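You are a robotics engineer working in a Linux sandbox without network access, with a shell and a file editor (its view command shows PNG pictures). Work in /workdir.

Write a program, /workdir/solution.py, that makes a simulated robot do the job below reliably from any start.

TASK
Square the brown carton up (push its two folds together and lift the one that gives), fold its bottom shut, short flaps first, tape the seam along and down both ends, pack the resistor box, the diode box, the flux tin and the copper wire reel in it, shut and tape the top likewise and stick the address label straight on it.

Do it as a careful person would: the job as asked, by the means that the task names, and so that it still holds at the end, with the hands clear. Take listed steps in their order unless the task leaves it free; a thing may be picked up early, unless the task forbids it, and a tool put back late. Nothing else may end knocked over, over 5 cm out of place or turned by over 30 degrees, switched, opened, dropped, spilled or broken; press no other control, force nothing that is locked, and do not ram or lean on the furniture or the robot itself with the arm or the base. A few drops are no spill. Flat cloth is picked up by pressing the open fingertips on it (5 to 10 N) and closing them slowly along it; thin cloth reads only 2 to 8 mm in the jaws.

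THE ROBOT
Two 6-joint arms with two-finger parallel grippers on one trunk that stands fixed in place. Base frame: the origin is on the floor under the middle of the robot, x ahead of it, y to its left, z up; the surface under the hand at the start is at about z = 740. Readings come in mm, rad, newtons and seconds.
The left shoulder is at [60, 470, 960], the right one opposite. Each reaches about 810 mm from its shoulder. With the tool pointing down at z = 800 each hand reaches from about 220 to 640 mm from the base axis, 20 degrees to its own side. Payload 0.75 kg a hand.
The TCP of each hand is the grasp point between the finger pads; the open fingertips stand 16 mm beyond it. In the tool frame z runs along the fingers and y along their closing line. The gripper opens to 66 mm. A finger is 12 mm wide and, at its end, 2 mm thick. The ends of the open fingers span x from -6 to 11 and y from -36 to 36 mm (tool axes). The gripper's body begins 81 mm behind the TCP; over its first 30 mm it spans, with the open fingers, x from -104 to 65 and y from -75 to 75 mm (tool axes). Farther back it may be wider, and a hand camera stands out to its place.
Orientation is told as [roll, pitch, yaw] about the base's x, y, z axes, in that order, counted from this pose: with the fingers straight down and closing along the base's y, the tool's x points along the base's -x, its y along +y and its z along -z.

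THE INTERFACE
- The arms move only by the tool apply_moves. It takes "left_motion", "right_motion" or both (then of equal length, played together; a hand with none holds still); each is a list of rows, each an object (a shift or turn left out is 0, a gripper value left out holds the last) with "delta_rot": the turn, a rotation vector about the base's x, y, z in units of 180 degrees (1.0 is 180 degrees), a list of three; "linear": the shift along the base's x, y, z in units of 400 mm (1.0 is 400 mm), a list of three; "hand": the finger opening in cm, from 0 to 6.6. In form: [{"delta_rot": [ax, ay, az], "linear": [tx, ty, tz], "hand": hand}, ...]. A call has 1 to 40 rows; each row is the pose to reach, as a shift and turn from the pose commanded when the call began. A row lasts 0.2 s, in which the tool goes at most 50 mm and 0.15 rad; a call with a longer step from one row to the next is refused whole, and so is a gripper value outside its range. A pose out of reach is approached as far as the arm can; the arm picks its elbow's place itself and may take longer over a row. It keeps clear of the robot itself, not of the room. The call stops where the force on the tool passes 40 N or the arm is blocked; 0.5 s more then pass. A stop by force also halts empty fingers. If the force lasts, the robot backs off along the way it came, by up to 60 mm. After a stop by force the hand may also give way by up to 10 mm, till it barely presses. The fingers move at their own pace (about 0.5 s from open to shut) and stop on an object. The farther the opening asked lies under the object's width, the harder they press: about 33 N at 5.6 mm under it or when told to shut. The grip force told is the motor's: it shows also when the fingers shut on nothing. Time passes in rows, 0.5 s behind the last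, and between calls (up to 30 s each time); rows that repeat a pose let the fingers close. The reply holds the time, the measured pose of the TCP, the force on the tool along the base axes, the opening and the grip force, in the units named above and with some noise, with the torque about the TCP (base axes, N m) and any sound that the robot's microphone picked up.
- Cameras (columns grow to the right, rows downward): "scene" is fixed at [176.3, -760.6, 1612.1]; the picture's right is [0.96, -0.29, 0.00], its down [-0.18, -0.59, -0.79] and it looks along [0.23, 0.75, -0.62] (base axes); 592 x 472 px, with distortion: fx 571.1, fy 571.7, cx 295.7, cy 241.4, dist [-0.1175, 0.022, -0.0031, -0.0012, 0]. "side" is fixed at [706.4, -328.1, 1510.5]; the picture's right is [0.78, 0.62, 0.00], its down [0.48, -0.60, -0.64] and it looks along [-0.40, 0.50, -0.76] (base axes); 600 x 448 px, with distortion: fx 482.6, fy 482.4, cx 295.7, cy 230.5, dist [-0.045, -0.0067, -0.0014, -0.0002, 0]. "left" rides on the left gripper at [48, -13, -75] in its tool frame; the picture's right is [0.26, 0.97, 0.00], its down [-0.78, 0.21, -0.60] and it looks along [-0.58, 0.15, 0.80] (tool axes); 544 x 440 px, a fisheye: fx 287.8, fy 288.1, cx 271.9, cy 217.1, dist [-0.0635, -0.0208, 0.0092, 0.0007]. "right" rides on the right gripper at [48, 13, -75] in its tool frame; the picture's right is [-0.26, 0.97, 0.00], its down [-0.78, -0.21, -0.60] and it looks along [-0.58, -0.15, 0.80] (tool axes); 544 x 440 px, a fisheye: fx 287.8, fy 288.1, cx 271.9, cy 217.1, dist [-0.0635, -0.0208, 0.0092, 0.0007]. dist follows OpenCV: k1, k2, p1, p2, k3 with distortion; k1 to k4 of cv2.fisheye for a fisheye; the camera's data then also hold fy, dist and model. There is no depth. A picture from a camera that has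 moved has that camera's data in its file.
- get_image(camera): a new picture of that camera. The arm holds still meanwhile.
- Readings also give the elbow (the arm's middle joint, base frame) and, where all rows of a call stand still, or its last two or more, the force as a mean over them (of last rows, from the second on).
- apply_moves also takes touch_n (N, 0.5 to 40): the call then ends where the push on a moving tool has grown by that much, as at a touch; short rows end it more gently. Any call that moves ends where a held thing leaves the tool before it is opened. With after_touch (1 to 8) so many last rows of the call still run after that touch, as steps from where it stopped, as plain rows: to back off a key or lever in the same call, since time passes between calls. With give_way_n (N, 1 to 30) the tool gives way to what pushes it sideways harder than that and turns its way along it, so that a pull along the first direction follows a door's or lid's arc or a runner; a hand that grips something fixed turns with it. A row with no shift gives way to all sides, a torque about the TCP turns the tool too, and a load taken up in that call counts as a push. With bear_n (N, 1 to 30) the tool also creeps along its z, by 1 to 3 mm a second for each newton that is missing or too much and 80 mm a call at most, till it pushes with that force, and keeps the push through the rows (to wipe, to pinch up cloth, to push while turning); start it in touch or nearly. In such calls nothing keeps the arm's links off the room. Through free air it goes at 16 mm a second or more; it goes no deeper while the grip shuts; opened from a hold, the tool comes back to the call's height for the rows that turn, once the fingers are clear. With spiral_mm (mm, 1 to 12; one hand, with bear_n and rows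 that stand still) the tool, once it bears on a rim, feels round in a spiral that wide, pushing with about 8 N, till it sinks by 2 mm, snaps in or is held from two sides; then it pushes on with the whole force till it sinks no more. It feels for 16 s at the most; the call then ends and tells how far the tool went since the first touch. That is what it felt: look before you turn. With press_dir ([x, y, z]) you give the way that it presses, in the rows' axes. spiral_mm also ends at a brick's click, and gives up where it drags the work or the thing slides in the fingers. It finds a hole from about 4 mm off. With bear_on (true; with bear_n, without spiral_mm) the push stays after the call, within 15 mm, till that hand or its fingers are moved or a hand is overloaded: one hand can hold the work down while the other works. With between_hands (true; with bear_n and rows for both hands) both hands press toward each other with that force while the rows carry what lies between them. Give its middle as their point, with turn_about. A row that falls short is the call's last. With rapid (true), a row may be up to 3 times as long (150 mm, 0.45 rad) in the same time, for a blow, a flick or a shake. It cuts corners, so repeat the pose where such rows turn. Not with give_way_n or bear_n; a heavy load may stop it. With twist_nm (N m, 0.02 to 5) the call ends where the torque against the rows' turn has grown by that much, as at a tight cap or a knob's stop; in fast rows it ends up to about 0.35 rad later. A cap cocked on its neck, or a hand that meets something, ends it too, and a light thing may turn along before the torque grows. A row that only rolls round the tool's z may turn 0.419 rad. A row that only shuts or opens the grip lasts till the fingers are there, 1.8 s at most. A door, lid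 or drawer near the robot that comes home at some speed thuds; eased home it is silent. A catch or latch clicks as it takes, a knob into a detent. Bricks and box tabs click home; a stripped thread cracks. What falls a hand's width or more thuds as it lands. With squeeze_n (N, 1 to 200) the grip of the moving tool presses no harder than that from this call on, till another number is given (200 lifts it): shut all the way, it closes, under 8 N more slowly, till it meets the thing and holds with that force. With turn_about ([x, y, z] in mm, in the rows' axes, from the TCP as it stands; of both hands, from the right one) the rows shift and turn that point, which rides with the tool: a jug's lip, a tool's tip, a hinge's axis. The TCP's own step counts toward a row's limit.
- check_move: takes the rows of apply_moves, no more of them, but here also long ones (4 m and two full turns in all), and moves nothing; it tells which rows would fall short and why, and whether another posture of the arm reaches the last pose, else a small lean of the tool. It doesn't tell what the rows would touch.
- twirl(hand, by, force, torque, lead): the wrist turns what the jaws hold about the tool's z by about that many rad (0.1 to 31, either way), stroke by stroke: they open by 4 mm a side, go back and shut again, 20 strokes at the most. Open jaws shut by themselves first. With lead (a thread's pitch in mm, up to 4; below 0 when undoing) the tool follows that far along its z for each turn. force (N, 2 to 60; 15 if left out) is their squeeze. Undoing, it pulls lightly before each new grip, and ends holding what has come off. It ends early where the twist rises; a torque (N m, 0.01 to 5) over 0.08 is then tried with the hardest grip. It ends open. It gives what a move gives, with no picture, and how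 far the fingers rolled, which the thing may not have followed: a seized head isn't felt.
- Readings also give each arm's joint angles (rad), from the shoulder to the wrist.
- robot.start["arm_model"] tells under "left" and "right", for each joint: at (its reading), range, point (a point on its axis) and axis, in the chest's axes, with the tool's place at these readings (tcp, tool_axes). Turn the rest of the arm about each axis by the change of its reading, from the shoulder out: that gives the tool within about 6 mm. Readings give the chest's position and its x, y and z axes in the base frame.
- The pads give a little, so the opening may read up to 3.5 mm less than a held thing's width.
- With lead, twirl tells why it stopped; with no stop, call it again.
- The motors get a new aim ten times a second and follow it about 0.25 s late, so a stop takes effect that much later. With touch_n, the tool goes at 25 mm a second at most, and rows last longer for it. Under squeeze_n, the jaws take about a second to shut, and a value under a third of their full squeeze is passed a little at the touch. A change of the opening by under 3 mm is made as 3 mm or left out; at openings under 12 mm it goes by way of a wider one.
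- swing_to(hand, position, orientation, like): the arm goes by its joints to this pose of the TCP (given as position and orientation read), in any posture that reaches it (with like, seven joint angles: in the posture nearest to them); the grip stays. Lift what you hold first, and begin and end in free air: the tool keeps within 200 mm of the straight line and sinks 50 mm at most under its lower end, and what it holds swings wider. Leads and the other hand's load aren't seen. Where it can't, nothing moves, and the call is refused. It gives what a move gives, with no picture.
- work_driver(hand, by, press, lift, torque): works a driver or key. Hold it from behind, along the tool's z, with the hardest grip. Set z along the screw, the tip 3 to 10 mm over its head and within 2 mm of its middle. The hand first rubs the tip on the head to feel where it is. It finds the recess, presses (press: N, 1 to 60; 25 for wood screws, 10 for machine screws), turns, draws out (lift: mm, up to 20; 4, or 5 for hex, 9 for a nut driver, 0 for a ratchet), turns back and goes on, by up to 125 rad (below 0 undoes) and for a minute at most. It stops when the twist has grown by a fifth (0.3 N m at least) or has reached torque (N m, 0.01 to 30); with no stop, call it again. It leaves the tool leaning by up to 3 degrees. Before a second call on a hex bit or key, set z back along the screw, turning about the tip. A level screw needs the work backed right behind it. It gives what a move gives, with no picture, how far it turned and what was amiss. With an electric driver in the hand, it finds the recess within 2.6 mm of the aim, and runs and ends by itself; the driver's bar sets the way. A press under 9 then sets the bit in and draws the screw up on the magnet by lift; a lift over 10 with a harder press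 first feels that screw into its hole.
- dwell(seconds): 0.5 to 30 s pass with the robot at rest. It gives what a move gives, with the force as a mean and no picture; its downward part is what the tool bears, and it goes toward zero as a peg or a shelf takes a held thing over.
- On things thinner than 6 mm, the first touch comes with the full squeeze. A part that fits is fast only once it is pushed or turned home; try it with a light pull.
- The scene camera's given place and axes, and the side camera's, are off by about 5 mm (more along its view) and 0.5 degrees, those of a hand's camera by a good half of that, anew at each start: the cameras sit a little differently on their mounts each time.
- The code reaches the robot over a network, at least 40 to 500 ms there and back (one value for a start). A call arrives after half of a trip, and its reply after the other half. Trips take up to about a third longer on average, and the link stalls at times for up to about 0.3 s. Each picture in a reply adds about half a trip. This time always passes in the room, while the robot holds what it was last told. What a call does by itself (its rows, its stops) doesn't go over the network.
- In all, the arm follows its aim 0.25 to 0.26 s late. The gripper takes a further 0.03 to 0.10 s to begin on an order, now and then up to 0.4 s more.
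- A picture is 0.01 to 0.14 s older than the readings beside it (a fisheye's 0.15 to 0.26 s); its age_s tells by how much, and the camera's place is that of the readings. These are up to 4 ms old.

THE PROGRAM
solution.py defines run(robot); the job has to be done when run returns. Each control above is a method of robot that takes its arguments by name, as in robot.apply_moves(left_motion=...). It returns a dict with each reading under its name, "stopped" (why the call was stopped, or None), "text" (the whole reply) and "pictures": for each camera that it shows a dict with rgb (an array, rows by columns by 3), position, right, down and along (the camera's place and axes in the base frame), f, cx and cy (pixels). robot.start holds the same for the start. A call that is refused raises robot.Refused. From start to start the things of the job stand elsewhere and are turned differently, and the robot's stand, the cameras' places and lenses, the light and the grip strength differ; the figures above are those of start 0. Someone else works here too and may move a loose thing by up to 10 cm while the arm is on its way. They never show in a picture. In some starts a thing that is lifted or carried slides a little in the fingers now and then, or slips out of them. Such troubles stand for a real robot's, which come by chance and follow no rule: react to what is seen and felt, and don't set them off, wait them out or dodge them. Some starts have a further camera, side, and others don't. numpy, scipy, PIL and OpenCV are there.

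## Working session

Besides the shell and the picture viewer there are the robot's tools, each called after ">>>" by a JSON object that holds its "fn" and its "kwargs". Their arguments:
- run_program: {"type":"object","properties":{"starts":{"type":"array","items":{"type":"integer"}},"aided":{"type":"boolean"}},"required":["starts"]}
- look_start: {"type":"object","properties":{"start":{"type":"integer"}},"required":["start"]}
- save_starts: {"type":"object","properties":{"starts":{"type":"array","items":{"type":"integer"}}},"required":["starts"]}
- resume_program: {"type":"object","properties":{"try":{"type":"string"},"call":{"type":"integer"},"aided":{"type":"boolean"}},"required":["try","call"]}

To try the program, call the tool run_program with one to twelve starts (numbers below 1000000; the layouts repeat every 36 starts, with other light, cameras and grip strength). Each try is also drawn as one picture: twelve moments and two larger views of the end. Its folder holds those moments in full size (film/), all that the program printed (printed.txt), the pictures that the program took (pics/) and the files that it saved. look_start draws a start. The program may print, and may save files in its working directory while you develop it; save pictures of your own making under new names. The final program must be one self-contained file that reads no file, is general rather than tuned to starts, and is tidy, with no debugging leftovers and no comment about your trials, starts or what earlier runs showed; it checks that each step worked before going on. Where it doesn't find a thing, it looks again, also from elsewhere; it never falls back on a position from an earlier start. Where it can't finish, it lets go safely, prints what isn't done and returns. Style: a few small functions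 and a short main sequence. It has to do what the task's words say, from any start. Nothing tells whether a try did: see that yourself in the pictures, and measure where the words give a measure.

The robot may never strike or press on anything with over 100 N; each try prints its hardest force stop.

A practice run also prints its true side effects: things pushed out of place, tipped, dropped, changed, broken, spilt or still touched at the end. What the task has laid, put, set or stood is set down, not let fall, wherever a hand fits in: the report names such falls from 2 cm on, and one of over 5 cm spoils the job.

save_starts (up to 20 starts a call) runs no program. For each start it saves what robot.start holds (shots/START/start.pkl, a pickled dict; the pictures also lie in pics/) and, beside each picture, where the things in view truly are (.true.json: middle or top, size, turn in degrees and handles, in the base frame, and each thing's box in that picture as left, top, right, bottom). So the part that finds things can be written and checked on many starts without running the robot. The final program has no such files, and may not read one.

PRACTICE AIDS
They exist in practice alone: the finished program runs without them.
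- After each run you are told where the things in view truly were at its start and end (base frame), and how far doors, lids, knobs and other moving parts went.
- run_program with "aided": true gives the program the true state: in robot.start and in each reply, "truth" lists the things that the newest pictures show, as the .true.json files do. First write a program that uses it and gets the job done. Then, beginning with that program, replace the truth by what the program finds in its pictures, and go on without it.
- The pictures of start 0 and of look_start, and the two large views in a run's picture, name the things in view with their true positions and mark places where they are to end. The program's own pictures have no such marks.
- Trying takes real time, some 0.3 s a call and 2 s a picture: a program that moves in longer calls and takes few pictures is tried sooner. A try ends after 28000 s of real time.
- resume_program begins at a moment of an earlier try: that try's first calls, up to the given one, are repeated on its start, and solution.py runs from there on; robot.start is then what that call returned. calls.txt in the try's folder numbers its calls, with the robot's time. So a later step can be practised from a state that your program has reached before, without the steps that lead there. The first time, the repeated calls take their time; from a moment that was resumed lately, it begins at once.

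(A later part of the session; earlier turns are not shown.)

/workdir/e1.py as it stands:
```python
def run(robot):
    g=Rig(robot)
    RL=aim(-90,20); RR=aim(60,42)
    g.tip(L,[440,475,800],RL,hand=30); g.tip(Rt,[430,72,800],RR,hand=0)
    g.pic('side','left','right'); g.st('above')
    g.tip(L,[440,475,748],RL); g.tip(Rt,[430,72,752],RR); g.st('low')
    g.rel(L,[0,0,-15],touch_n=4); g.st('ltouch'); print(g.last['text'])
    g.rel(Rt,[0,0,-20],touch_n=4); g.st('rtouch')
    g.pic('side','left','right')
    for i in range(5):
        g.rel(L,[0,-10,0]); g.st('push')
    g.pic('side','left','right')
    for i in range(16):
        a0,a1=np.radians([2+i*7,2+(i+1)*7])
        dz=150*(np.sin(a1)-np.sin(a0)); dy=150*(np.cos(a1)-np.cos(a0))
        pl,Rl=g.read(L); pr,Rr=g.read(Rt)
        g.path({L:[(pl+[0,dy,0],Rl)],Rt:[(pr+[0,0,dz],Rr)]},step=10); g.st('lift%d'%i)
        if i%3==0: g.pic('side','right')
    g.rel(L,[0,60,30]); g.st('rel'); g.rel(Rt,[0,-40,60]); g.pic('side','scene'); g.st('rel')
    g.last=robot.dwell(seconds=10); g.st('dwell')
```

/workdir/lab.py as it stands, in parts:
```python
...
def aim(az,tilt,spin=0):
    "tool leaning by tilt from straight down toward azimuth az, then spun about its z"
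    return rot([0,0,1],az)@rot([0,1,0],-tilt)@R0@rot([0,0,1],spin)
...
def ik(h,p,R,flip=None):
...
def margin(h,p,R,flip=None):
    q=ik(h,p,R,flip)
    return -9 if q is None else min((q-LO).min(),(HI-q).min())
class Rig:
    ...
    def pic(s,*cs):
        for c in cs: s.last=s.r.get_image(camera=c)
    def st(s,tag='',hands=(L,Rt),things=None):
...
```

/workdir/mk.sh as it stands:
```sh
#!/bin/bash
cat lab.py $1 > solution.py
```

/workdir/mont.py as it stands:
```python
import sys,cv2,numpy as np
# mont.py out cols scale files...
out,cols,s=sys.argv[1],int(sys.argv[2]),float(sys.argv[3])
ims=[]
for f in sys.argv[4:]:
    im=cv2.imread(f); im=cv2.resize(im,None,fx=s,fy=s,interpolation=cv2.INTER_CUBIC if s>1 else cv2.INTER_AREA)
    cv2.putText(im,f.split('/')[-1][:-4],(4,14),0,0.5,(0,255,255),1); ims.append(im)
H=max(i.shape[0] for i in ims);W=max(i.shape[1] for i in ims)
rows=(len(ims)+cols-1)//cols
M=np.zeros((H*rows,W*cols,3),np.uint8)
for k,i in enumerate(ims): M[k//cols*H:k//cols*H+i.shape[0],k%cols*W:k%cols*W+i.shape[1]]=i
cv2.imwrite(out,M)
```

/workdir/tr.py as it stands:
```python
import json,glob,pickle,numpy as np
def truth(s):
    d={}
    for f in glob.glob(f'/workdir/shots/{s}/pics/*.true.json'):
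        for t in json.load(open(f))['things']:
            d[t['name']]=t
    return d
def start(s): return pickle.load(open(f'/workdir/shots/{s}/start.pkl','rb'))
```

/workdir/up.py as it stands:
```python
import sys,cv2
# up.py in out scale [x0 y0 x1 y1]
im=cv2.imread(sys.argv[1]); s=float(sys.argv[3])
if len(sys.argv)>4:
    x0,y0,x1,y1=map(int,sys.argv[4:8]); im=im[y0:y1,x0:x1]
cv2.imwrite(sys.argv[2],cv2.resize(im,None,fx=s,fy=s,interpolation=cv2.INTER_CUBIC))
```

>>> {"fn": "run_program", "kwargs": {"starts": [13], "aided": true}}

```text
start 13: the program crashed; ended at 8 s after 7 calls; force stops 0; side effects: none; picture: runs/004_start13/film.png
truly, at the start (base frame, mm): resistor box middle [296.0, 14.0, 755.0], turned 74.0 degrees; brown carton inside top [395.0, 345.0, 818.0], turned -90.0 degrees; diode box middle [450.0, 29.0, 754.0], turned 63.0 degrees; flux tin middle [406.0, -80.0, 753.0], turned -90.0 degrees; copper wire reel middle [320.0, -96.0, 756.0], turned -90.0 degrees; address label middle [545.0, -25.0, 815.0], turned -90.0 degrees; brown carton left bottom flap middle [355.0, 380.0, 748.0], turned to 0.0 degrees (shut 90.0, open 0.0); brown carton front bottom flap middle [351.0, 345.0, 742.0], turned to 0.0 degrees (shut 90.0, open 0.0); brown carton left wall middle [440.0, 380.0, 748.0], turned to 2.0 degrees (shut 90.0, open 0.0); brown carton back bottom flap middle [351.0, 195.0, 751.0], turned to 0.0 degrees (shut 90.0, open 0.0); brown carton right bottom flap middle [355.0, 160.0, 744.0], turned to -0.0 degrees (shut 90.0, open 0.0); red tape gun middle [443.0, 550.0, 769.0], turned 0.0 degrees; brown carton left top flap middle [525.0, 380.0, 748.0], turned to 0.0 degrees (shut 90.0, open 0.0); black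 banana plug middle [329.0, -191.0, 746.0], turned 90.0 degrees; brown carton front top flap middle [529.0, 345.0, 742.0], turned to 0.0 degrees (shut 90.0, open 0.0); brown carton back wall middle [440.0, 195.0, 751.0], turned to 178.0 degrees (shut 90.0, open 0.0)
truly, at the end (base frame, mm): brown carton middle [440.0, 345.0, 742.0], turned -90.0 degrees; resistor box middle [296.0, 14.0, 755.0], turned 74.0 degrees; brown carton inside top [395.0, 345.0, 818.0], turned -90.0 degrees; diode box middle [450.0, 29.0, 754.0], turned 63.0 degrees; flux tin middle [406.0, -80.0, 753.0], turned -90.0 degrees; copper wire reel middle [320.0, -96.0, 756.0], turned -90.0 degrees; address label middle [545.0, -25.0, 815.0], turned -90.0 degrees; red tape gun middle [443.0, 550.0, 769.0], turned 0.0 degrees; brown carton right wall middle [440.0, 160.0, 744.0], turned to 2.0 degrees (shut 90.0, open 0.0); brown carton left wall middle [440.0, 380.0, 748.0], turned to 2.0 degrees (shut 90.0, open 0.0); brown carton right bottom flap middle [355.0, 160.0, 744.0], turned to -0.0 degrees (shut 90.0, open 0.0); brown carton back wall middle [440.0, 195.0, 751.0], turned to 178.0 degrees (shut 90.0, open 0.0); brown carton left bottom flap middle [355.0, 380.0, 748.0], turned to 0.0 degrees (shut 90.0, open 0.0); brown carton left top flap middle [525.0, 380.0, 748.0], turned to 0.0 degrees (shut 90.0, open 0.0); brown carton right top flap middle [525.0, 160.0, 744.0], turned to -0.0 degrees (shut 90.0, open 0.0); brown carton back bottom flap middle [351.0, 195.0, 751.0], turned to 0.0 degrees (shut 90.0, open 0.0)
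truly, parts that move: brown carton left bottom flap turns from 90 (shut) to 0 (open) degrees: 0 at the start, 0 to 0 on the way, 0 at the end; brown carton front bottom flap turns from 90 (shut) to 0 (open) degrees: 0 at the start, 0 to 0 on the way, 0 at the end; brown carton left wall turns from 90 (shut) to 0 (open) degrees: 2 at the start, 2 to 2 on the way, 2 at the end; brown carton back bottom flap turns from 90 (shut) to 0 (open) degrees: 0 at the start, 0 to 0 on the way, 0 at the end; brown carton right bottom flap turns from 90 (shut) to 0 (open) degrees: -0 at the start, -0 to -0 on the way, -0 at the end; brown carton left top flap turns from 90 (shut) to 0 (open) degrees: 0 at the start, 0 to 0 on the way, 0 at the end; brown carton front top flap turns from 90 (shut) to 0 (open) degrees: 0 at the start, 0 to 0 on the way, 0 at the end; brown carton back wall turns from 90 (shut) to 0 (open) degrees: 178 at the start, 178 to 178 on the way, 178 at the end
Traceback (most recent call last):
  File "solution.py", line 79, in run
    g.pic('side','left','right'); g.st('above')
                                  ~~~~^^^^^^^^^
  File "solution.py", line 66, in st
    o=f"{tag} t{s.last['t']}"
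                ~~~~~~^^^^^
KeyError: 't'
```

```bash
cd /workdir; sed -i "s/for c in cs: s.last=s.r.get_image(camera=c)/for c in cs: s.last={**s.last,**s.r.get_image(camera=c)}/" lab.py; ./mk.sh e1.py
```

```text
(no output)
```

>>> {"fn": "run_program", "kwargs": {"starts": [13], "aided": true}}

```text
start 13: the program ran to its end; ended at 56 s after 57 calls; force stops 0; side effects: none; picture: runs/005_start13/film.png
truly, at the start (base frame, mm): resistor box middle [296.0, 14.0, 755.0], turned 74.0 degrees; brown carton inside top [395.0, 345.0, 818.0], turned -90.0 degrees; diode box middle [450.0, 29.0, 754.0], turned 63.0 degrees; flux tin middle [406.0, -80.0, 753.0], turned -90.0 degrees; copper wire reel middle [320.0, -96.0, 756.0], turned -90.0 degrees; address label middle [545.0, -25.0, 815.0], turned -90.0 degrees; brown carton left bottom flap middle [355.0, 380.0, 748.0], turned to 0.0 degrees (shut 90.0, open 0.0); brown carton front bottom flap middle [351.0, 345.0, 742.0], turned to 0.0 degrees (shut 90.0, open 0.0); brown carton left wall middle [440.0, 380.0, 748.0], turned to 2.0 degrees (shut 90.0, open 0.0); brown carton back bottom flap middle [351.0, 195.0, 751.0], turned to 0.0 degrees (shut 90.0, open 0.0); brown carton right bottom flap middle [355.0, 160.0, 744.0], turned to -0.0 degrees (shut 90.0, open 0.0); red tape gun middle [443.0, 550.0, 769.0], turned 0.0 degrees; brown carton left top flap middle [525.0, 380.0, 748.0], turned to 0.0 degrees (shut 90.0, open 0.0); black banana plug middle [329.0, -191.0, 746.0], turned 90.0 degrees; brown carton front top flap middle [529.0, 345.0, 742.0], turned to 0.0 degrees (shut 90.0, open 0.0); brown carton back wall middle [440.0, 195.0, 751.0], turned to 178.0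 degrees (shut 90.0, open 0.0)
truly, at the end (base frame, mm): brown carton middle [465.0, 236.0, 742.0], turned -89.0 degrees; resistor box middle [296.0, 14.0, 755.0], turned 74.0 degrees; brown carton inside top [420.0, 235.0, 819.0], turned -89.0 degrees; diode box middle [458.0, 22.0, 754.0], turned 67.0 degrees; flux tin middle [406.0, -80.0, 753.0], turned -90.0 degrees; copper wire reel middle [320.0, -96.0, 756.0], turned -90.0 degrees; address label middle [545.0, -25.0, 815.0], turned -90.0 degrees; brown carton left wall middle [464.0, 289.0, 793.0], turned to 39.6 degrees (shut 90.0, open 0.0); brown carton left bottom flap middle [379.0, 288.0, 793.0], turned to 0.0 degrees (shut 90.0, open 0.0); brown carton left top flap middle [549.0, 290.0, 794.0], turned to 0.0 degrees (shut 90.0, open 0.0); brown carton back wall middle [466.0, 120.0, 842.0], turned to 140.4 degrees (shut 90.0, open 0.0); brown carton front bottom flap middle [376.0, 235.0, 742.0], turned to 0.3 degrees (shut 90.0, open 0.0); brown carton front top flap middle [554.0, 237.0, 743.0], turned to 0.1 degrees (shut 90.0, open 0.0); brown carton right wall middle [467.0, 67.0, 790.0], turned to 39.6 degrees (shut 90.0, open 0.0); brown carton back bottom flap middle [377.0, 119.0, 841.0], turned to 0.0 degrees (shut 90.0, open 0.0); brown carton right bottom flap middle [382.0, 66.0, 790.0], turned to -0.0 degrees (shut 90.0, open 0.0)
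truly, parts that move: brown carton left bottom flap turns from 90 (shut) to 0 (open) degrees: 0 at the start, 0 to 0 on the way, 0 at the end; brown carton front bottom flap turns from 90 (shut) to 0 (open) degrees: 0 at the start, 0 to 0.3 on the way, 0.3 at the end; brown carton left wall turns from 90 (shut) to 0 (open) degrees: 2 at the start, 2 to 85.5 on the way, 39.6 at the end; brown carton back bottom flap turns from 90 (shut) to 0 (open) degrees: 0 at the start, 0 to 0 on the way, 0 at the end; brown carton right bottom flap turns from 90 (shut) to 0 (open) degrees: -0 at the start, -0 to -0 on the way, -0 at the end; brown carton left top flap turns from 90 (shut) to 0 (open) degrees: 0 at the start, 0 to 0 on the way, 0 at the end; brown carton front top flap turns from 90 (shut) to 0 (open) degrees: 0 at the start, 0 to 0.1 on the way, 0.1 at the end; brown carton back wall turns from 90 (shut) to 0 (open) degrees: 178 at the start, 94.5 to 178 on the way, 140.4 at the end
78@452,165,790 rtf0 bbf0
lift5 t28.8 | l [452, 422, 764] F[3, 27, 4] w30.1 | r [445, 41, 838] F[-2, -20, 0] w0.0 lw2@449,342,762 rw2@457,126,801 rbf0 ltf0 lbf0 bw178@456,161,801 rtf0 bbf0
lift6 t29.9 | l [452, 420, 764] F[0, 29, 4] w29.9 | r [447, 43, 855] F[0, -20, 1] w0.0 lw2@450,341,766 rw2@460,126,815 rbf0 ltf0 lbf0 bw178@458,162,813 rtf0 bbf0
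lift7 t31.4 | l [454, 417, 764] F[-3, 31, 2] w29.9 | r [448, 44, 870] F[-1, -20, 2] w0.0 lw2@452,339,769 rw2@461,126,827 rbf0 ltf0 lbf0 bw177@460,162,824 rtf0 bbf0
lift8 t32.5 | l [449, 366, 766] F[-4, 18, 10] w29.9 | r [440, 58, 897] F[-2, -10, 6] w0.0 lw64@447,326,812 rw64@454,102,811 lbf0 ltf0 rbf0 bw115@452,182,881 rtf0 bbf0 fbf0
lift9 t33.6 | l [453, 355, 769] F[-4, 26, 14] w30.1 | r [443, 53, 900] F[-2, -16, 5] w0.0 lw66@450,318,813 rw66@457,95,812 lbf0 ltf0 rbf0 bw113@455,177,883 rtf0 bbf0 fbf0
lift10 t35.2 | l [457, 345, 772] F[-6, 27, 16] w30.1 | r [446, 51, 903] F[1, -16, 4] w0.0 lw69@452,313,814 rw69@460,89,813 ltf0 lbf0 rbf0 bw110@457,175,886 rtf0 bbf0 ftf0
lift11 t36.2 | l [463, 336, 775] F[-7, 30, 18] w30.1 | r [446, 50, 906] F[0, -16, 4] w0.0 lw73@455,307,816 rw73@462,84,815 ltf0 lbf0 rbf0 bw106@459,174,889 rtf0 bbf0 ftf0
STOP stopped in row 2 (left hand): the arm was blocked (hand on something outside); the commanded pose is now the measured one
lift12 t37.7 | l [470, 330, 777] F[1, 0, 3] w30.1 | r [447, 49, 908] F[-4, -5, 3] w0.0 lw75@458,304,817 ltf0 rw75@463,81,816 lbf0 rbf0 bw104@461,174,891 rtf0 bbf0 ftf0
lift13 t39.3 | l [470, 327, 778] F[-4, 11, 4] w30.1 | r [451, 46, 908] F[0, -5, 4] w0.0 lw75@458,301,817 ltf0 rw75@467,77,816 lbf0 rbf0 bw104@463,171,891 rtf0 bbf0 ftf0
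lift14 t40.4 | l [473, 310, 782] F[-4, 12, 5] w29.9 | r [454, 47, 912] F[1, -3, 7] w0.0 lw83@465,292,818 rw83@470,68,818 ltf0 lbf0 rbf0 bw96@468,171,894 rtf0 bbf0 ftf0
lift15 t41.5 | l [476, 301, 782] F[-8, 22, 8] w31.1 | r [461, 43, 912] F[1, -9, 13] w0.0 lw85@467,285,819 ltf0 rw85@477,61,818 lbf0 rbf0 bw94@472,167,895 rtf0 bbf0 ftf0
rel t43.1 | l [470, 338, 799] F[5, -1, -3] w30.1 | r [451, 50, 906] F[2, -1, 2] w0.0 lw65@464,311,813 ltf0 lbf0 rw65@466,87,811 rbf0 bw114@466,168,882 bbf0 rtf0 ftf0
rel t44.4 | l [469, 338, 799] F[5, -2, -2] w30.1 | r [448, 13, 944] F[6, 7, -1] w0.0 lw39@464,289,793 ltf0 lbf0 bw140@466,120,842 ftf0 fbf0 rw39@467,67,790 bbf0 rbf0
dwell t55.5 | l [468, 339, 800] F[3, -1, -2] w30.1 | r [447, 11, 945] F[3, 4, -1] w0.0 lw39@464,289,793 lbf0 ltf0 bw140@466,120,842 fbf0 ftf0 rw39@467,67,790 bbf0 rbf0
```

```bash
cd /workdir; head -42 runs/005_start13/printed.txt | cut -c1-220; P=runs/005_start13/pics; ls $P | grep png | tr '\n' ' '
```

```text
above t7.8 | l [441, 481, 815] F[-2, 0, 0] w30.1 | r [424, 58, 806] F[-4, -6, 1] w0.0 rw2@440,160,744 lw2@440,380,748 rbf0 lbf0 bw178@440,195,751 ltf0 rtf0 bbf0
low t12.5 | l [445, 481, 766] F[4, 0, 14] w30.4 | r [427, 63, 766] F[-5, -7, 4] w0.0 rw2@440,160,744 lw2@440,380,748 rbf0 lbf0 ltf0 bw178@440,195,751 rtf0 bbf0
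STOP stopped in row 1 (left hand): the force on the tool changed by as much as was asked; the commanded pose now lies on the row's line, as far along as the tool got
ltouch t13.8 | l [446, 481, 766] F[-2, -1, 4] w30.2 | r [427, 63, 766] F[-4, -6, 5] w0.0 rw2@440,160,744 lw2@440,380,748 rbf0 ltf0 lbf0 bw178@440,195,751 rtf0 bbf0
t: 13.8
left_position: [445.8, 480.6, 766.2]
left_orientation: [0.03, -0.346, -1.587]
left_ft_force: [-2.1, -1.0, 3.6]
left_wrist_torque: [0.25, -0.26, 0.04]
left_gripper_width: 30.2
left_finger_force: 0.5
left_joint angles: [-0.202, 0.529, 0.0, 1.944, 0.497, 0.782, -2.161]
left_elbow: [257.9, 511.0, 1188.8]
right_position: [426.8, 63.0, 765.7]
right_orientation: [-0.002, -0.737, 1.039]
right_ft_force: [-4.4, -6.0, 5.4]
right_wrist_torque: [0.03, -0.05, -0.03]
right_gripper_width: 0.0
right_finger_force: 17.0
right_joint angles: [0.951, 0.916, 0.0, 1.304, 0.298, 0.195, -0.36]
right_elbow: [219.0, -246.9, 1095.3]
left joints allow a turn about the tool's z of: [0.873, -5.236]
chest position: [-0.1, -0.2, 960.0]
chest axes: [[1.0, 0.0, 0.0002], [0.0, 1.0, 0.0002], [-0.0002, -0.0002, 1.0]]
stopped in row 1 (left hand): the force on the tool changed by as much as was asked; the commanded pose now lies on the row's line, as far along as the tool got
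STOP stopped in row 1 (right hand): the force on the tool changed by as much as was asked; the commanded pose now lies on the row's line, as far along as the tool got
rtouch t15.2 | l [446, 480, 766] F[0, -1, 3] w29.9 | r [427, 64, 766] F[-2, 0, 2] w0.0 rw2@440,160,744 lw2@440,380,748 rbf0 ltf0 lbf0 bw178@440,195,751 rtf0 bbf0
push t16.8 | l [447, 472, 766] F[2, 1, 0] w30.1 | r [427, 64, 766] F[0, 0, 1] w0.0 lw2@440,380,748 rw2@440,160,744 rbf0 ltf0 lbf0 bw178@440,195,751 rtf0 bbf0
push t17.7 | l [446, 462, 765] F[4, 1, -1] w30.1 | r [427, 64, 766] F[0, 0, 0] w0.0 lw2@440,380,748 rw2@440,160,744 rbf0 ltf0 lbf0 bw178@440,195,751 rtf0 ftf0
push t18.6 | l [446, 455, 764] F[4, 3, 1] w30.1 | r [427, 64, 766] F[-1, -1, 0] w0.0 lw2@441,373,748 rw2@443,153,744 rbf0 ltf0 lbf0 bw178@443,188,751 rtf0 bbf0
push t19.4 | l [448, 450, 764] F[4, 8, 2] w29.9 | r [430, 62, 766] F[0, -4, 2] w0.0 lw2@442,368,748 rw2@444,148,744 rbf0 ltf0 lbf0 bw178@444,183,751 rtf0 bbf0
push t20.3 | l [449, 446, 764] F[3, 14, 1] w30.1 | r [434, 59, 766] F[-1, -8, 4] w0.0 lw2@444,365,748 rw2@447,145,744 rbf0 ltf0 lbf0 bw178@446,180,751 rtf0 bbf0
lift0 t22.2 | l [449, 442, 764] F[4, 11, 2] w30.1 | r [433, 55, 766] F[5, -2, -3] w0.0 lw2@444,361,748 rw2@446,141,744 rbf0 ltf0 lbf0 bw178@445,176,751 rtf0 bbf0
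lift1 t23.9 | l [449, 439, 764] F[4, 12, 2] w30.1 | r [431, 52, 775] F[5, -3, -5] w0.0 lw2@443,358,750 rw2@445,138,751 rbf0 ltf0 lbf0 bw178@445,173,757 rtf0 bbf0
lift2 t25.0 | l [449, 437, 764] F[3, 15, 2] w30.1 | r [434, 50, 793] F[4, -6, -2] w0.0 lw2@444,356,754 rw2@448,136,766 rbf0 ltf0 lbf0 bw178@447,171,770 rtf0 bbf0
lift3 t26.1 | l [450, 433, 764] F[3, 19, 3] w30.1 | r [439, 48, 812] F[4, -7, -2] w0.0 lw2@446,352,757 rw2@451,133,781 rbf0 ltf0 lbf0 bw178@451,169,783 rtf0 bbf0
lift4 t27.7 | l [451, 427, 764] F[3, 22, 5] w30.1 | r [440, 44, 822] F[-1, -16, -2] w0.0 lw2@447,347,759 rw2@453,129,789 rbf0 ltf0 lbf0 bw178@452,165,790 rtf0 bbf0
lift5 t28.8 | l [452, 422, 764] F[3, 27, 4] w30.1 | r [445, 41, 838] F[-2, -20, 0] w0.0 lw2@449,342,762 rw2@457,126,801 rbf0 ltf0 lbf0 bw178@456,161,801 rtf0 bbf0
lift6 t29.9 | l [452, 420, 764] F[0, 29, 4] w29.9 | r [447, 43, 855] F[0, -20, 1] w0.0 lw2@450,341,766 rw2@460,126,815 rbf0 ltf0 lbf0 bw178@458,162,813 rtf0 bbf0
lift7 t31.4 | l [454, 417, 764] F[-3, 31, 2] w29.9 | r [448, 44, 870] F[-1, -20, 2] w0.0 lw2@452,339,769 rw2@461,126,827 rbf0 ltf0 lbf0 bw177@460,162,824 rtf0 bbf0
lift8 t32.5 | l [449, 366, 766] F[-4, 18, 10] w29.9 | r [440, 58, 897] F[-2, -10, 6] w0.0 lw64@447,326,812 rw64@454,102,811 lbf0 ltf0 rbf0 bw115@452,182,881 rtf0 bbf0 fbf0
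lift9 t33.6 | l [453, 355, 769] F[-4, 26, 14] w30.1 | r [443, 53, 900] F[-2, -16, 5] w0.0 lw66@450,318,813 rw66@457,95,812 lbf0 ltf0 rbf0 bw113@455,177,883 rtf0 bbf0 fbf0
000_left.png 000_right.png 000_scene.png 000_side.png 006_side.png 007_left.png 008_right.png 016_side.png 017_left.png 018_right.png 025_side.png 026_left.png 027_right.png 029_side.png 030_right.png 035_side.png 036_right.png 041_side.png 042_right.png 046_side.png 047_right.png 052_side.png 053_right.png 058_side.png 059_right.png 063_side.png 064_scene.png 
```

View /workdir/runs/005_start13/film.png

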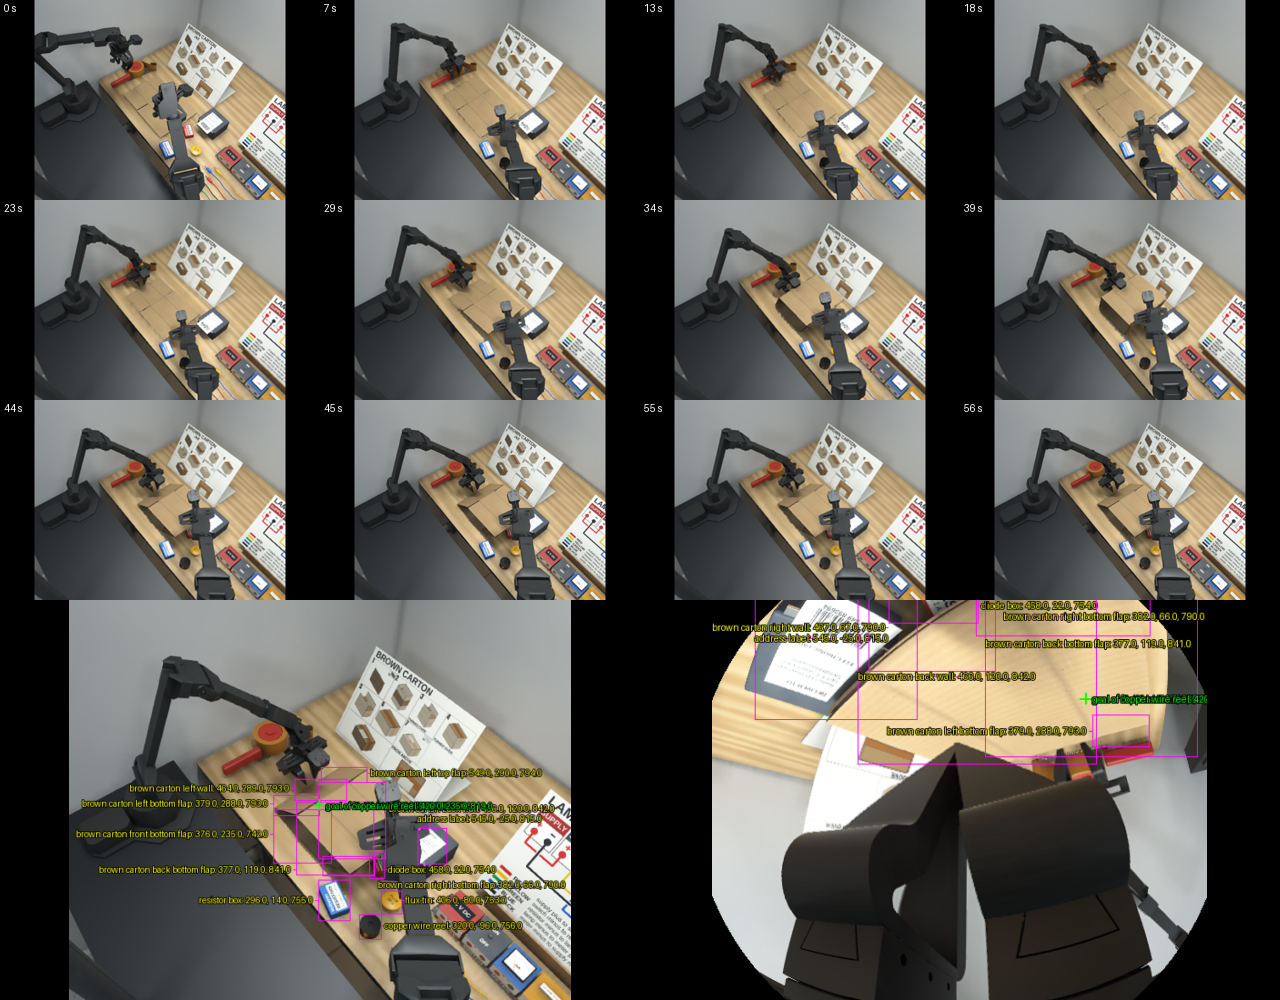

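```bash
cd /workdir
cat > e2.py <<'E'
def run(robot):
    import pickle
    g=Rig(robot); rng=np.random.default_rng(int(abs(robot.start['left_position'][0])*10)); log=[]
    def rec(kind,h,cmd,pic=None):
        log.append(dict(kind=kind,h=h,cmd=cmd,r={k:v for k,v in g.last.items() if k!='pictures'},pic=pic))
    def cgo(h,cmd,p,R):
        p0,Ra=cmd; rv=Ro.from_matrix(R@Ra.T).as_rotvec(); d=p-p0
        n=int(max(1,np.ceil(np.linalg.norm(d)/40),np.ceil(np.linalg.norm(rv)/0.14)))
        g.last=robot.apply_moves(**{h+'_motion':[dict(linear=list(d*i/n/400),delta_rot=list(rv*i/n/np.pi)) for i in range(1,n+1)]})
        if g.last['stopped']: print(g.last['stopped'])
    def clear(h,a,b):
        q0=None
        for t in np.linspace(0,1,15):
            p=a[0]+(b[0]-a[0])*t; R=Ro.from_rotvec(Ro.from_matrix(b[1]@a[1].T).as_rotvec()*t).as_matrix()@a[1]
            if margin(h,p,R)<0.06: return False
            q=ik(h,p,R)
            if q0 is not None and np.abs(q-q0).max()>.5: return False
            q0=q
        return True
    for h in (Rt,L):
        p,R=(np.array([300.,-50,1000]),aim(0,0)) if h==Rt else (np.array([380.,400,1000]),aim(0,0))
        g.last=robot.swing_to(hand=h,position=list(p),orientation=[0,0,0]); print(g.last['text'][-300:]); cmd=(p,R); rec('swing',h,cmd)
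        n=0
        while n<22:
            if h==L: p=rng.uniform([300,60,860],[500,480,1080]); R=aim(rng.uniform(-110,40),rng.uniform(0,60),rng.uniform(-70,70))
            else: p=rng.uniform([300,-150,880],[450,180,1020]); R=aim(rng.uniform(10,90),rng.uniform(0,65),rng.uniform(-70,70))
            if not clear(h,cmd,(p,R)) or (p-R[:,2]*200)[0]<200 or (p-R[:,2]*100)[2]<930: continue
            cgo(h,cmd,p,R); cmd=(p,R); rec('move',h,cmd)
            g.last=robot.dwell(seconds=0.5)
            r=robot.get_image(camera=h); rec('still',h,cmd,r['pictures'][h]); n+=1
        if h==Rt: g.last=robot.swing_to(hand=h,position=[300,-300,1100],orientation=[0,0,0])
    pickle.dump((robot.start,log),open('log.pkl','wb'))
E
./mk.sh e2.py
```

```text
(no output)
```

>>> {"fn": "run_program", "kwargs": {"starts": [13,1,6]}}

```text
start 13: the program ran to its end; ended at 177 s after 135 calls; force stops 0; side effects: none; picture: runs/006_start13/film.png
truly, at the start (base frame, mm): resistor box middle [296.0, 14.0, 755.0], turned 74.0 degrees; brown carton inside top [395.0, 345.0, 818.0], turned -90.0 degrees; diode box middle [450.0, 29.0, 754.0], turned 63.0 degrees; flux tin middle [406.0, -80.0, 753.0], turned -90.0 degrees; copper wire reel middle [320.0, -96.0, 756.0], turned -90.0 degrees; address label middle [545.0, -25.0, 815.0], turned -90.0 degrees; brown carton left bottom flap middle [355.0, 380.0, 748.0], turned to 0.0 degrees (shut 90.0, open 0.0); brown carton front bottom flap middle [351.0, 345.0, 742.0], turned to 0.0 degrees (shut 90.0, open 0.0); brown carton left wall middle [440.0, 380.0, 748.0], turned to 2.0 degrees (shut 90.0, open 0.0); brown carton back bottom flap middle [351.0, 195.0, 751.0], turned to 0.0 degrees (shut 90.0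, open 0.0); brown carton right bottom flap middle [355.0, 160.0, 744.0], turned to -0.0 degrees (shut 90.0, open 0.0); red tape gun middle [443.0, 550.0, 769.0], turned 0.0 degrees; brown carton left top flap middle [525.0, 380.0, 748.0], turned to 0.0 degrees (shut 90.0, open 0.0); black banana plug middle [329.0, -191.0, 746.0], turned 90.0 degrees; brown carton front top flap middle [529.0, 345.0, 742.0], turned to 0.0 degrees (shut 90.0, open 0.0); brown carton back wall middle [440.0, 195.0, 751.0], turned to 178.0 degrees (shut 90.0, open 0.0)
truly, at the end (base frame, mm): resistor box middle [296.0, 14.0, 755.0], turned 74.0 degrees; brown carton inside top [395.0, 345.0, 818.0], turned -90.0 degrees; diode box middle [450.0, 29.0, 754.0], turned 63.0 degrees; flux tin middle [406.0, -80.0, 753.0], turned -90.0 degrees; copper wire reel middle [320.0, -96.0, 756.0], turned -90.0 degrees; address label middle [545.0, -25.0, 815.0], turned -90.0 degrees; brown carton back wall middle [440.0, 195.0, 751.0], turned to 178.0 degrees (shut 90.0, open 0.0); brown carton back bottom flap middle [351.0, 195.0, 751.0], turned to 0.0 degrees (shut 90.0, open 0.0); brown carton right wall middle [440.0, 160.0, 744.0], turned to 2.0 degrees (shut 90.0, open 0.0); brown carton back top flap middle [529.0, 195.0, 751.0], turned to 0.0 degrees (shut 90.0, open 0.0); brown carton right bottom flap middle [355.0, 160.0, 744.0], turned to -0.0 degrees (shut 90.0, open 0.0); brown carton right top flap middle [525.0, 160.0, 744.0], turned to -0.0 degrees (shut 90.0, open 0.0); brown carton front bottom flap middle [351.0, 345.0, 742.0], turned to 0.0 degrees (shut 90.0, open 0.0); brown carton left wall middle [440.0, 380.0, 748.0], turned to 2.0 degrees (shut 90.0, open 0.0);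 brown carton left bottom flap middle [355.0, 380.0, 748.0], turned to 0.0 degrees (shut 90.0, open 0.0); brown carton front top flap middle [529.0, 345.0, 742.0], turned to 0.0 degrees (shut 90.0, open 0.0)
truly, parts that move: brown carton left bottom flap turns from 90 (shut) to 0 (open) degrees: 0 at the start, 0 to 0 on the way, 0 at the end; brown carton front bottom flap turns from 90 (shut) to 0 (open) degrees: 0 at the start, 0 to 0 on the way, 0 at the end; brown carton left wall turns from 90 (shut) to 0 (open) degrees: 2 at the start, 2 to 2 on the way, 2 at the end; brown carton back bottom flap turns from 90 (shut) to 0 (open) degrees: 0 at the start, 0 to 0 on the way, 0 at the end; brown carton right bottom flap turns from 90 (shut) to 0 (open) degrees: -0 at the start, -0 to -0 on the way, -0 at the end; brown carton left top flap turns from 90 (shut) to 0 (open) degrees: 0 at the start, 0 to 0 on the way, 0 at the end; brown carton front top flap turns from 90 (shut) to 0 (open) degrees: 0 at the start, 0 to 0 on the way, 0 at the end; brown carton back wall turns from 90 (shut) to 0 (open) degrees: 178 at the start, 178 to 178 on the way, 178 at the end
, 7.7, 1.5]
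right_wrist_torque: [-0.1, 0.09, 0.0]
right_gripper_width: 66.1
right_finger_force: 0.1
right_joint angles: [1.056, 0.497, 0.0, 1.127, 0.0, 1.566, 1.052]
right_elbow: [155.9, -300.1, 1195.2]
chest position: [0.1, 0.0, 960.0]
chest axes: [[1.0, 0.0, 0.0], [0.0, 1.0, 0.0], [0.0, 0.0, 1.0]]
.7, 2.0]
right_wrist_torque: [0.06, -0.12, -0.01]
right_gripper_width: 66.1
right_finger_force: 0.0
right_joint angles: [0.616, -0.185, 0.0, 1.667, 0.0, 1.677, 0.609]
right_elbow: [62.8, -468.0, 1265.9]
chest position: [0.1, 0.0, 960.0]
chest axes: [[1.0, 0.0, 0.0], [0.0, 1.0, 0.0], [0.0, 0.0, 1.0]]

start 1: the program ran to its end; ended at 208 s after 135 calls; force stops 0; side effects: none; picture: runs/006_start1/film.png
truly, at the start (base frame, mm): resistor box middle [595.0, 183.0, 755.0], turned -86.0 degrees; brown carton inside top [376.0, 333.0, 818.0], turned -88.0 degrees; diode box middle [393.0, -93.0, 754.0], turned -174.0 degrees; flux tin middle [307.0, 23.0, 753.0], turned -7.0 degrees; copper wire reel middle [471.0, 22.0, 756.0], turned -63.0 degrees; address label middle [575.0, -29.0, 815.0], turned -92.0 degrees; brown carton left bottom flap middle [335.0, 367.0, 748.0], turned to 0.0 degrees (shut 90.0, open 0.0); brown carton front bottom flap middle [332.0, 332.0, 742.0], turned to 0.0 degrees (shut 90.0, open 0.0); brown carton left wall middle [420.0, 370.0, 748.0], turned to 2.0 degrees (shut 90.0, open 0.0); wiring chart middle [687.0, -390.0, 894.0], turned -90.0 degrees; brown carton left top flap middle [505.0, 372.0, 748.0], turned to 0.0 degrees (shut 90.0, open 0.0); brown carton front top flap middle [510.0, 337.0, 742.0], turned to 0.0 degrees (shut 90.0, open 0.0); brown carton back bottom flap middle [336.0, 182.0, 751.0], turned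 to 0.0 degrees (shut 90.0, open 0.0); brown carton back wall middle [425.0, 185.0, 751.0], turned to 178.0 degrees (shut 90.0, open 0.0); red tape gun middle [498.0, 543.0, 769.0], turned -2.0 degrees; brown carton right bottom flap middle [341.0, 147.0, 744.0], turned to -0.0 degrees (shut 90.0, open 0.0)
truly, at the end (base frame, mm): resistor box middle [595.0, 183.0, 755.0], turned -86.0 degrees; brown carton inside top [376.0, 333.0, 818.0], turned -88.0 degrees; diode box middle [393.0, -93.0, 754.0], turned -174.0 degrees; flux tin middle [307.0, 23.0, 753.0], turned -7.0 degrees; copper wire reel middle [471.0, 22.0, 756.0], turned -63.0 degrees; address label middle [575.0, -29.0, 815.0], turned -92.0 degrees; brown carton back bottom flap middle [336.0, 182.0, 751.0], turned to 0.0 degrees (shut 90.0, open 0.0); brown carton back wall middle [425.0, 185.0, 751.0], turned to 178.0 degrees (shut 90.0, open 0.0); brown carton right bottom flap middle [341.0, 147.0, 744.0], turned to -0.0 degrees (shut 90.0, open 0.0); brown carton right wall middle [426.0, 149.0, 744.0], turned to 2.0 degrees (shut 90.0, open 0.0); brown carton back top flap middle [514.0, 187.0, 751.0], turned to 0.0 degrees (shut 90.0, open 0.0); brown carton right top flap middle [511.0, 152.0, 744.0], turned to -0.0 degrees (shut 90.0, open 0.0); brown carton front bottom flap middle [332.0, 332.0, 742.0], turned to 0.0 degrees (shut 90.0, open 0.0); brown carton left bottom flap middle [335.0, 367.0, 748.0], turned to 0.0 degrees (shut 90.0, open 0.0); brown carton left wall middle [420.0, 370.0, 748.0], turned to 2.0 degrees (shut 90.0, open 0.0); brown carton front top flap middle [510.0, 337.0, 742.0], turned to 0.0 degrees (shut 90.0, open 0.0)
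truly, parts that move: brown carton left bottom flap turns from 90 (shut) to 0 (open) degrees: 0 at the start, 0 to 0 on the way, 0 at the end; brown carton front bottom flap turns from 90 (shut) to 0 (open) degrees: 0 at the start, 0 to 0 on the way, 0 at the end; brown carton left wall turns from 90 (shut) to 0 (open) degrees: 2 at the start, 2 to 2 on the way, 2 at the end; brown carton left top flap turns from 90 (shut) to 0 (open) degrees: 0 at the start, 0 to 0 on the way, 0 at the end; brown carton front top flap turns from 90 (shut) to 0 (open) degrees: 0 at the start, 0 to 0 on the way, 0 at the end; brown carton back bottom flap turns from 90 (shut) to 0 (open) degrees: 0 at the start, 0 to 0 on the way, 0 at the end; brown carton back wall turns from 90 (shut) to 0 (open) degrees: 178 at the start, 178 to 178 on the way, 178 at the end; brown carton right bottom flap turns from 90 (shut) to 0 (open) degrees: -0 at the start, -0 to -0 on the way, -0 at the end
, -1.4]
right_wrist_torque: [0.1, -0.1, 0.02]
right_gripper_width: 66.0
right_finger_force: 0.1
right_joint angles: [1.047, 0.452, 0.0, 1.154, 0.002, 1.548, 1.044]
right_elbow: [152.1, -309.8, 1204.1]
chest position: [-0.1, -0.2, 959.9]
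chest axes: [[1.0, 0.0, 0.0], [0.0, 1.0, 0.0], [0.0, 0.0, 1.0]]
1.8]
right_wrist_torque: [0.07, -0.15, -0.03]
right_gripper_width: 66.0
right_finger_force: 0.0
right_joint angles: [0.62, -0.183, 0.0, 1.667, -0.002, 1.679, 0.618]
right_elbow: [63.0, -468.0, 1266.0]
chest position: [-0.1, -0.2, 959.9]
chest axes: [[1.0, 0.0, 0.0], [0.0, 1.0, 0.0], [0.0, 0.0, 1.0]]

start 6: the program ran to its end; ended at 156 s after 135 calls; force stops 0; side effects: none; picture: runs/006_start6/film.png
truly, at the start (base frame, mm): resistor box middle [318.0, 26.0, 755.0], turned 92.0 degrees; brown carton inside top [477.0, 347.0, 818.0], turned -119.0 degrees; diode box middle [444.0, 30.0, 754.0], turned -112.0 degrees; flux tin middle [475.0, -75.0, 753.0], turned 89.0 degrees; copper wire reel middle [330.0, -96.0, 756.0], turned -98.0 degrees; address label middle [556.0, 4.0, 815.0], turned -93.0 degrees; brown carton left bottom flap middle [459.0, 397.0, 748.0], turned to 0.0 degrees (shut 90.0, open 0.0); brown carton front bottom flap middle [439.0, 368.0, 742.0], turned to 0.0 degrees (shut 90.0, open 0.0); brown carton left wall middle [533.0, 356.0, 748.0], turned to 2.0 degrees (shut 90.0, open 0.0); brown carton back bottom flap middle [366.0, 237.0, 751.0], turned to 0.0 degrees (shut 90.0, open 0.0); red tape gun middle [429.0, 548.0, 769.0], turned 4.0 degrees; brown carton back wall middle [444.0, 194.0, 751.0], turned to 178.0 degrees (shut 90.0, open 0.0); brown carton left top flap middle [608.0, 314.0, 748.0], turned to 0.0 degrees (shut 90.0, open 0.0); brown carton right bottom flap middle [352.0, 205.0, 744.0], turned to -0.0 degrees (shut 90.0, open 0.0); brown carton front top flap middle [594.0, 282.0, 742.0], turned to 0.0 degrees (shut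 90.0, open 0.0); brown carton right wall middle [426.0, 163.0, 744.0], turned to 2.0 degrees (shut 90.0, open 0.0)
truly, at the end (base frame, mm): resistor box middle [318.0, 26.0, 755.0], turned 92.0 degrees; brown carton inside top [477.0, 347.0, 818.0], turned -119.0 degrees; diode box middle [444.0, 30.0, 754.0], turned -112.0 degrees; flux tin middle [475.0, -75.0, 753.0], turned 89.0 degrees; copper wire reel middle [330.0, -96.0, 756.0], turned -98.0 degrees; address label middle [556.0, 4.0, 815.0], turned -93.0 degrees; brown carton back top flap middle [521.0, 151.0, 751.0], turned to 0.0 degrees (shut 90.0, open 0.0); brown carton back wall middle [444.0, 194.0, 751.0], turned to 178.0 degrees (shut 90.0, open 0.0); brown carton right wall middle [426.0, 163.0, 744.0], turned to 2.0 degrees (shut 90.0, open 0.0); label feeder middle [582.0, 2.0, 777.0], turned -93.0 degrees; brown carton back bottom flap middle [366.0, 237.0, 751.0], turned to 0.0 degrees (shut 90.0, open 0.0); brown carton right bottom flap middle [352.0, 205.0, 744.0], turned to -0.0 degrees (shut 90.0, open 0.0); brown carton front top flap middle [594.0, 282.0, 742.0], turned to 0.0 degrees (shut 90.0, open 0.0); brown carton left top flap middle [608.0, 314.0, 748.0], turned to 0.0 degrees (shut 90.0, open 0.0); brown carton left wall middle [533.0, 356.0, 748.0], turned to 2.0 degrees (shut 90.0, open 0.0); brown carton front bottom flap middle [439.0, 368.0, 742.0], turned to 0.0 degrees (shut 90.0, open 0.0)
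truly, parts that move: brown carton left bottom flap turns from 90 (shut) to 0 (open) degrees: 0 at the start, 0 to 0 on the way, 0 at the end; brown carton front bottom flap turns from 90 (shut) to 0 (open) degrees: 0 at the start, 0 to 0 on the way, 0 at the end; brown carton left wall turns from 90 (shut) to 0 (open) degrees: 2 at the start, 2 to 2 on the way, 2 at the end; brown carton back bottom flap turns from 90 (shut) to 0 (open) degrees: 0 at the start, 0 to 0 on the way, 0 at the end; brown carton back wall turns from 90 (shut) to 0 (open) degrees: 178 at the start, 178 to 178 on the way, 178 at the end; brown carton left top flap turns from 90 (shut) to 0 (open) degrees: 0 at the start, 0 to 0 on the way, 0 at the end; brown carton right bottom flap turns from 90 (shut) to 0 (open) degrees: -0 at the start, -0 to -0 on the way, -0 at the end; brown carton front top flap turns from 90 (shut) to 0 (open) degrees: 0 at the start, 0 to 0 on the way, 0 at the end
5, 2.0]
right_wrist_torque: [-0.12, 0.08, -0.01]
right_gripper_width: 66.0
right_finger_force: 0.0
right_joint angles: [1.054, 0.497, 0.0, 1.126, 0.002, 1.56, 1.056]
right_elbow: [157.1, -300.1, 1195.0]
chest position: [0.1, 0.0, 960.2]
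chest axes: [[1.0, 0.0, 0.0], [0.0, 1.0, 0.0], [0.0, 0.0, 1.0]]
.1, 3.6, 2.3]
right_wrist_torque: [0.1, -0.1, 0.02]
right_gripper_width: 66.0
right_finger_force: 0.0
right_joint angles: [0.62, -0.18, 0.0, 1.665, 0.0, 1.679, 0.616]
right_elbow: [64.0, -466.9, 1266.0]
chest position: [0.1, 0.0, 960.2]
chest axes: [[1.0, 0.0, 0.0], [0.0, 1.0, 0.0], [0.0, 0.0, 1.0]]
```

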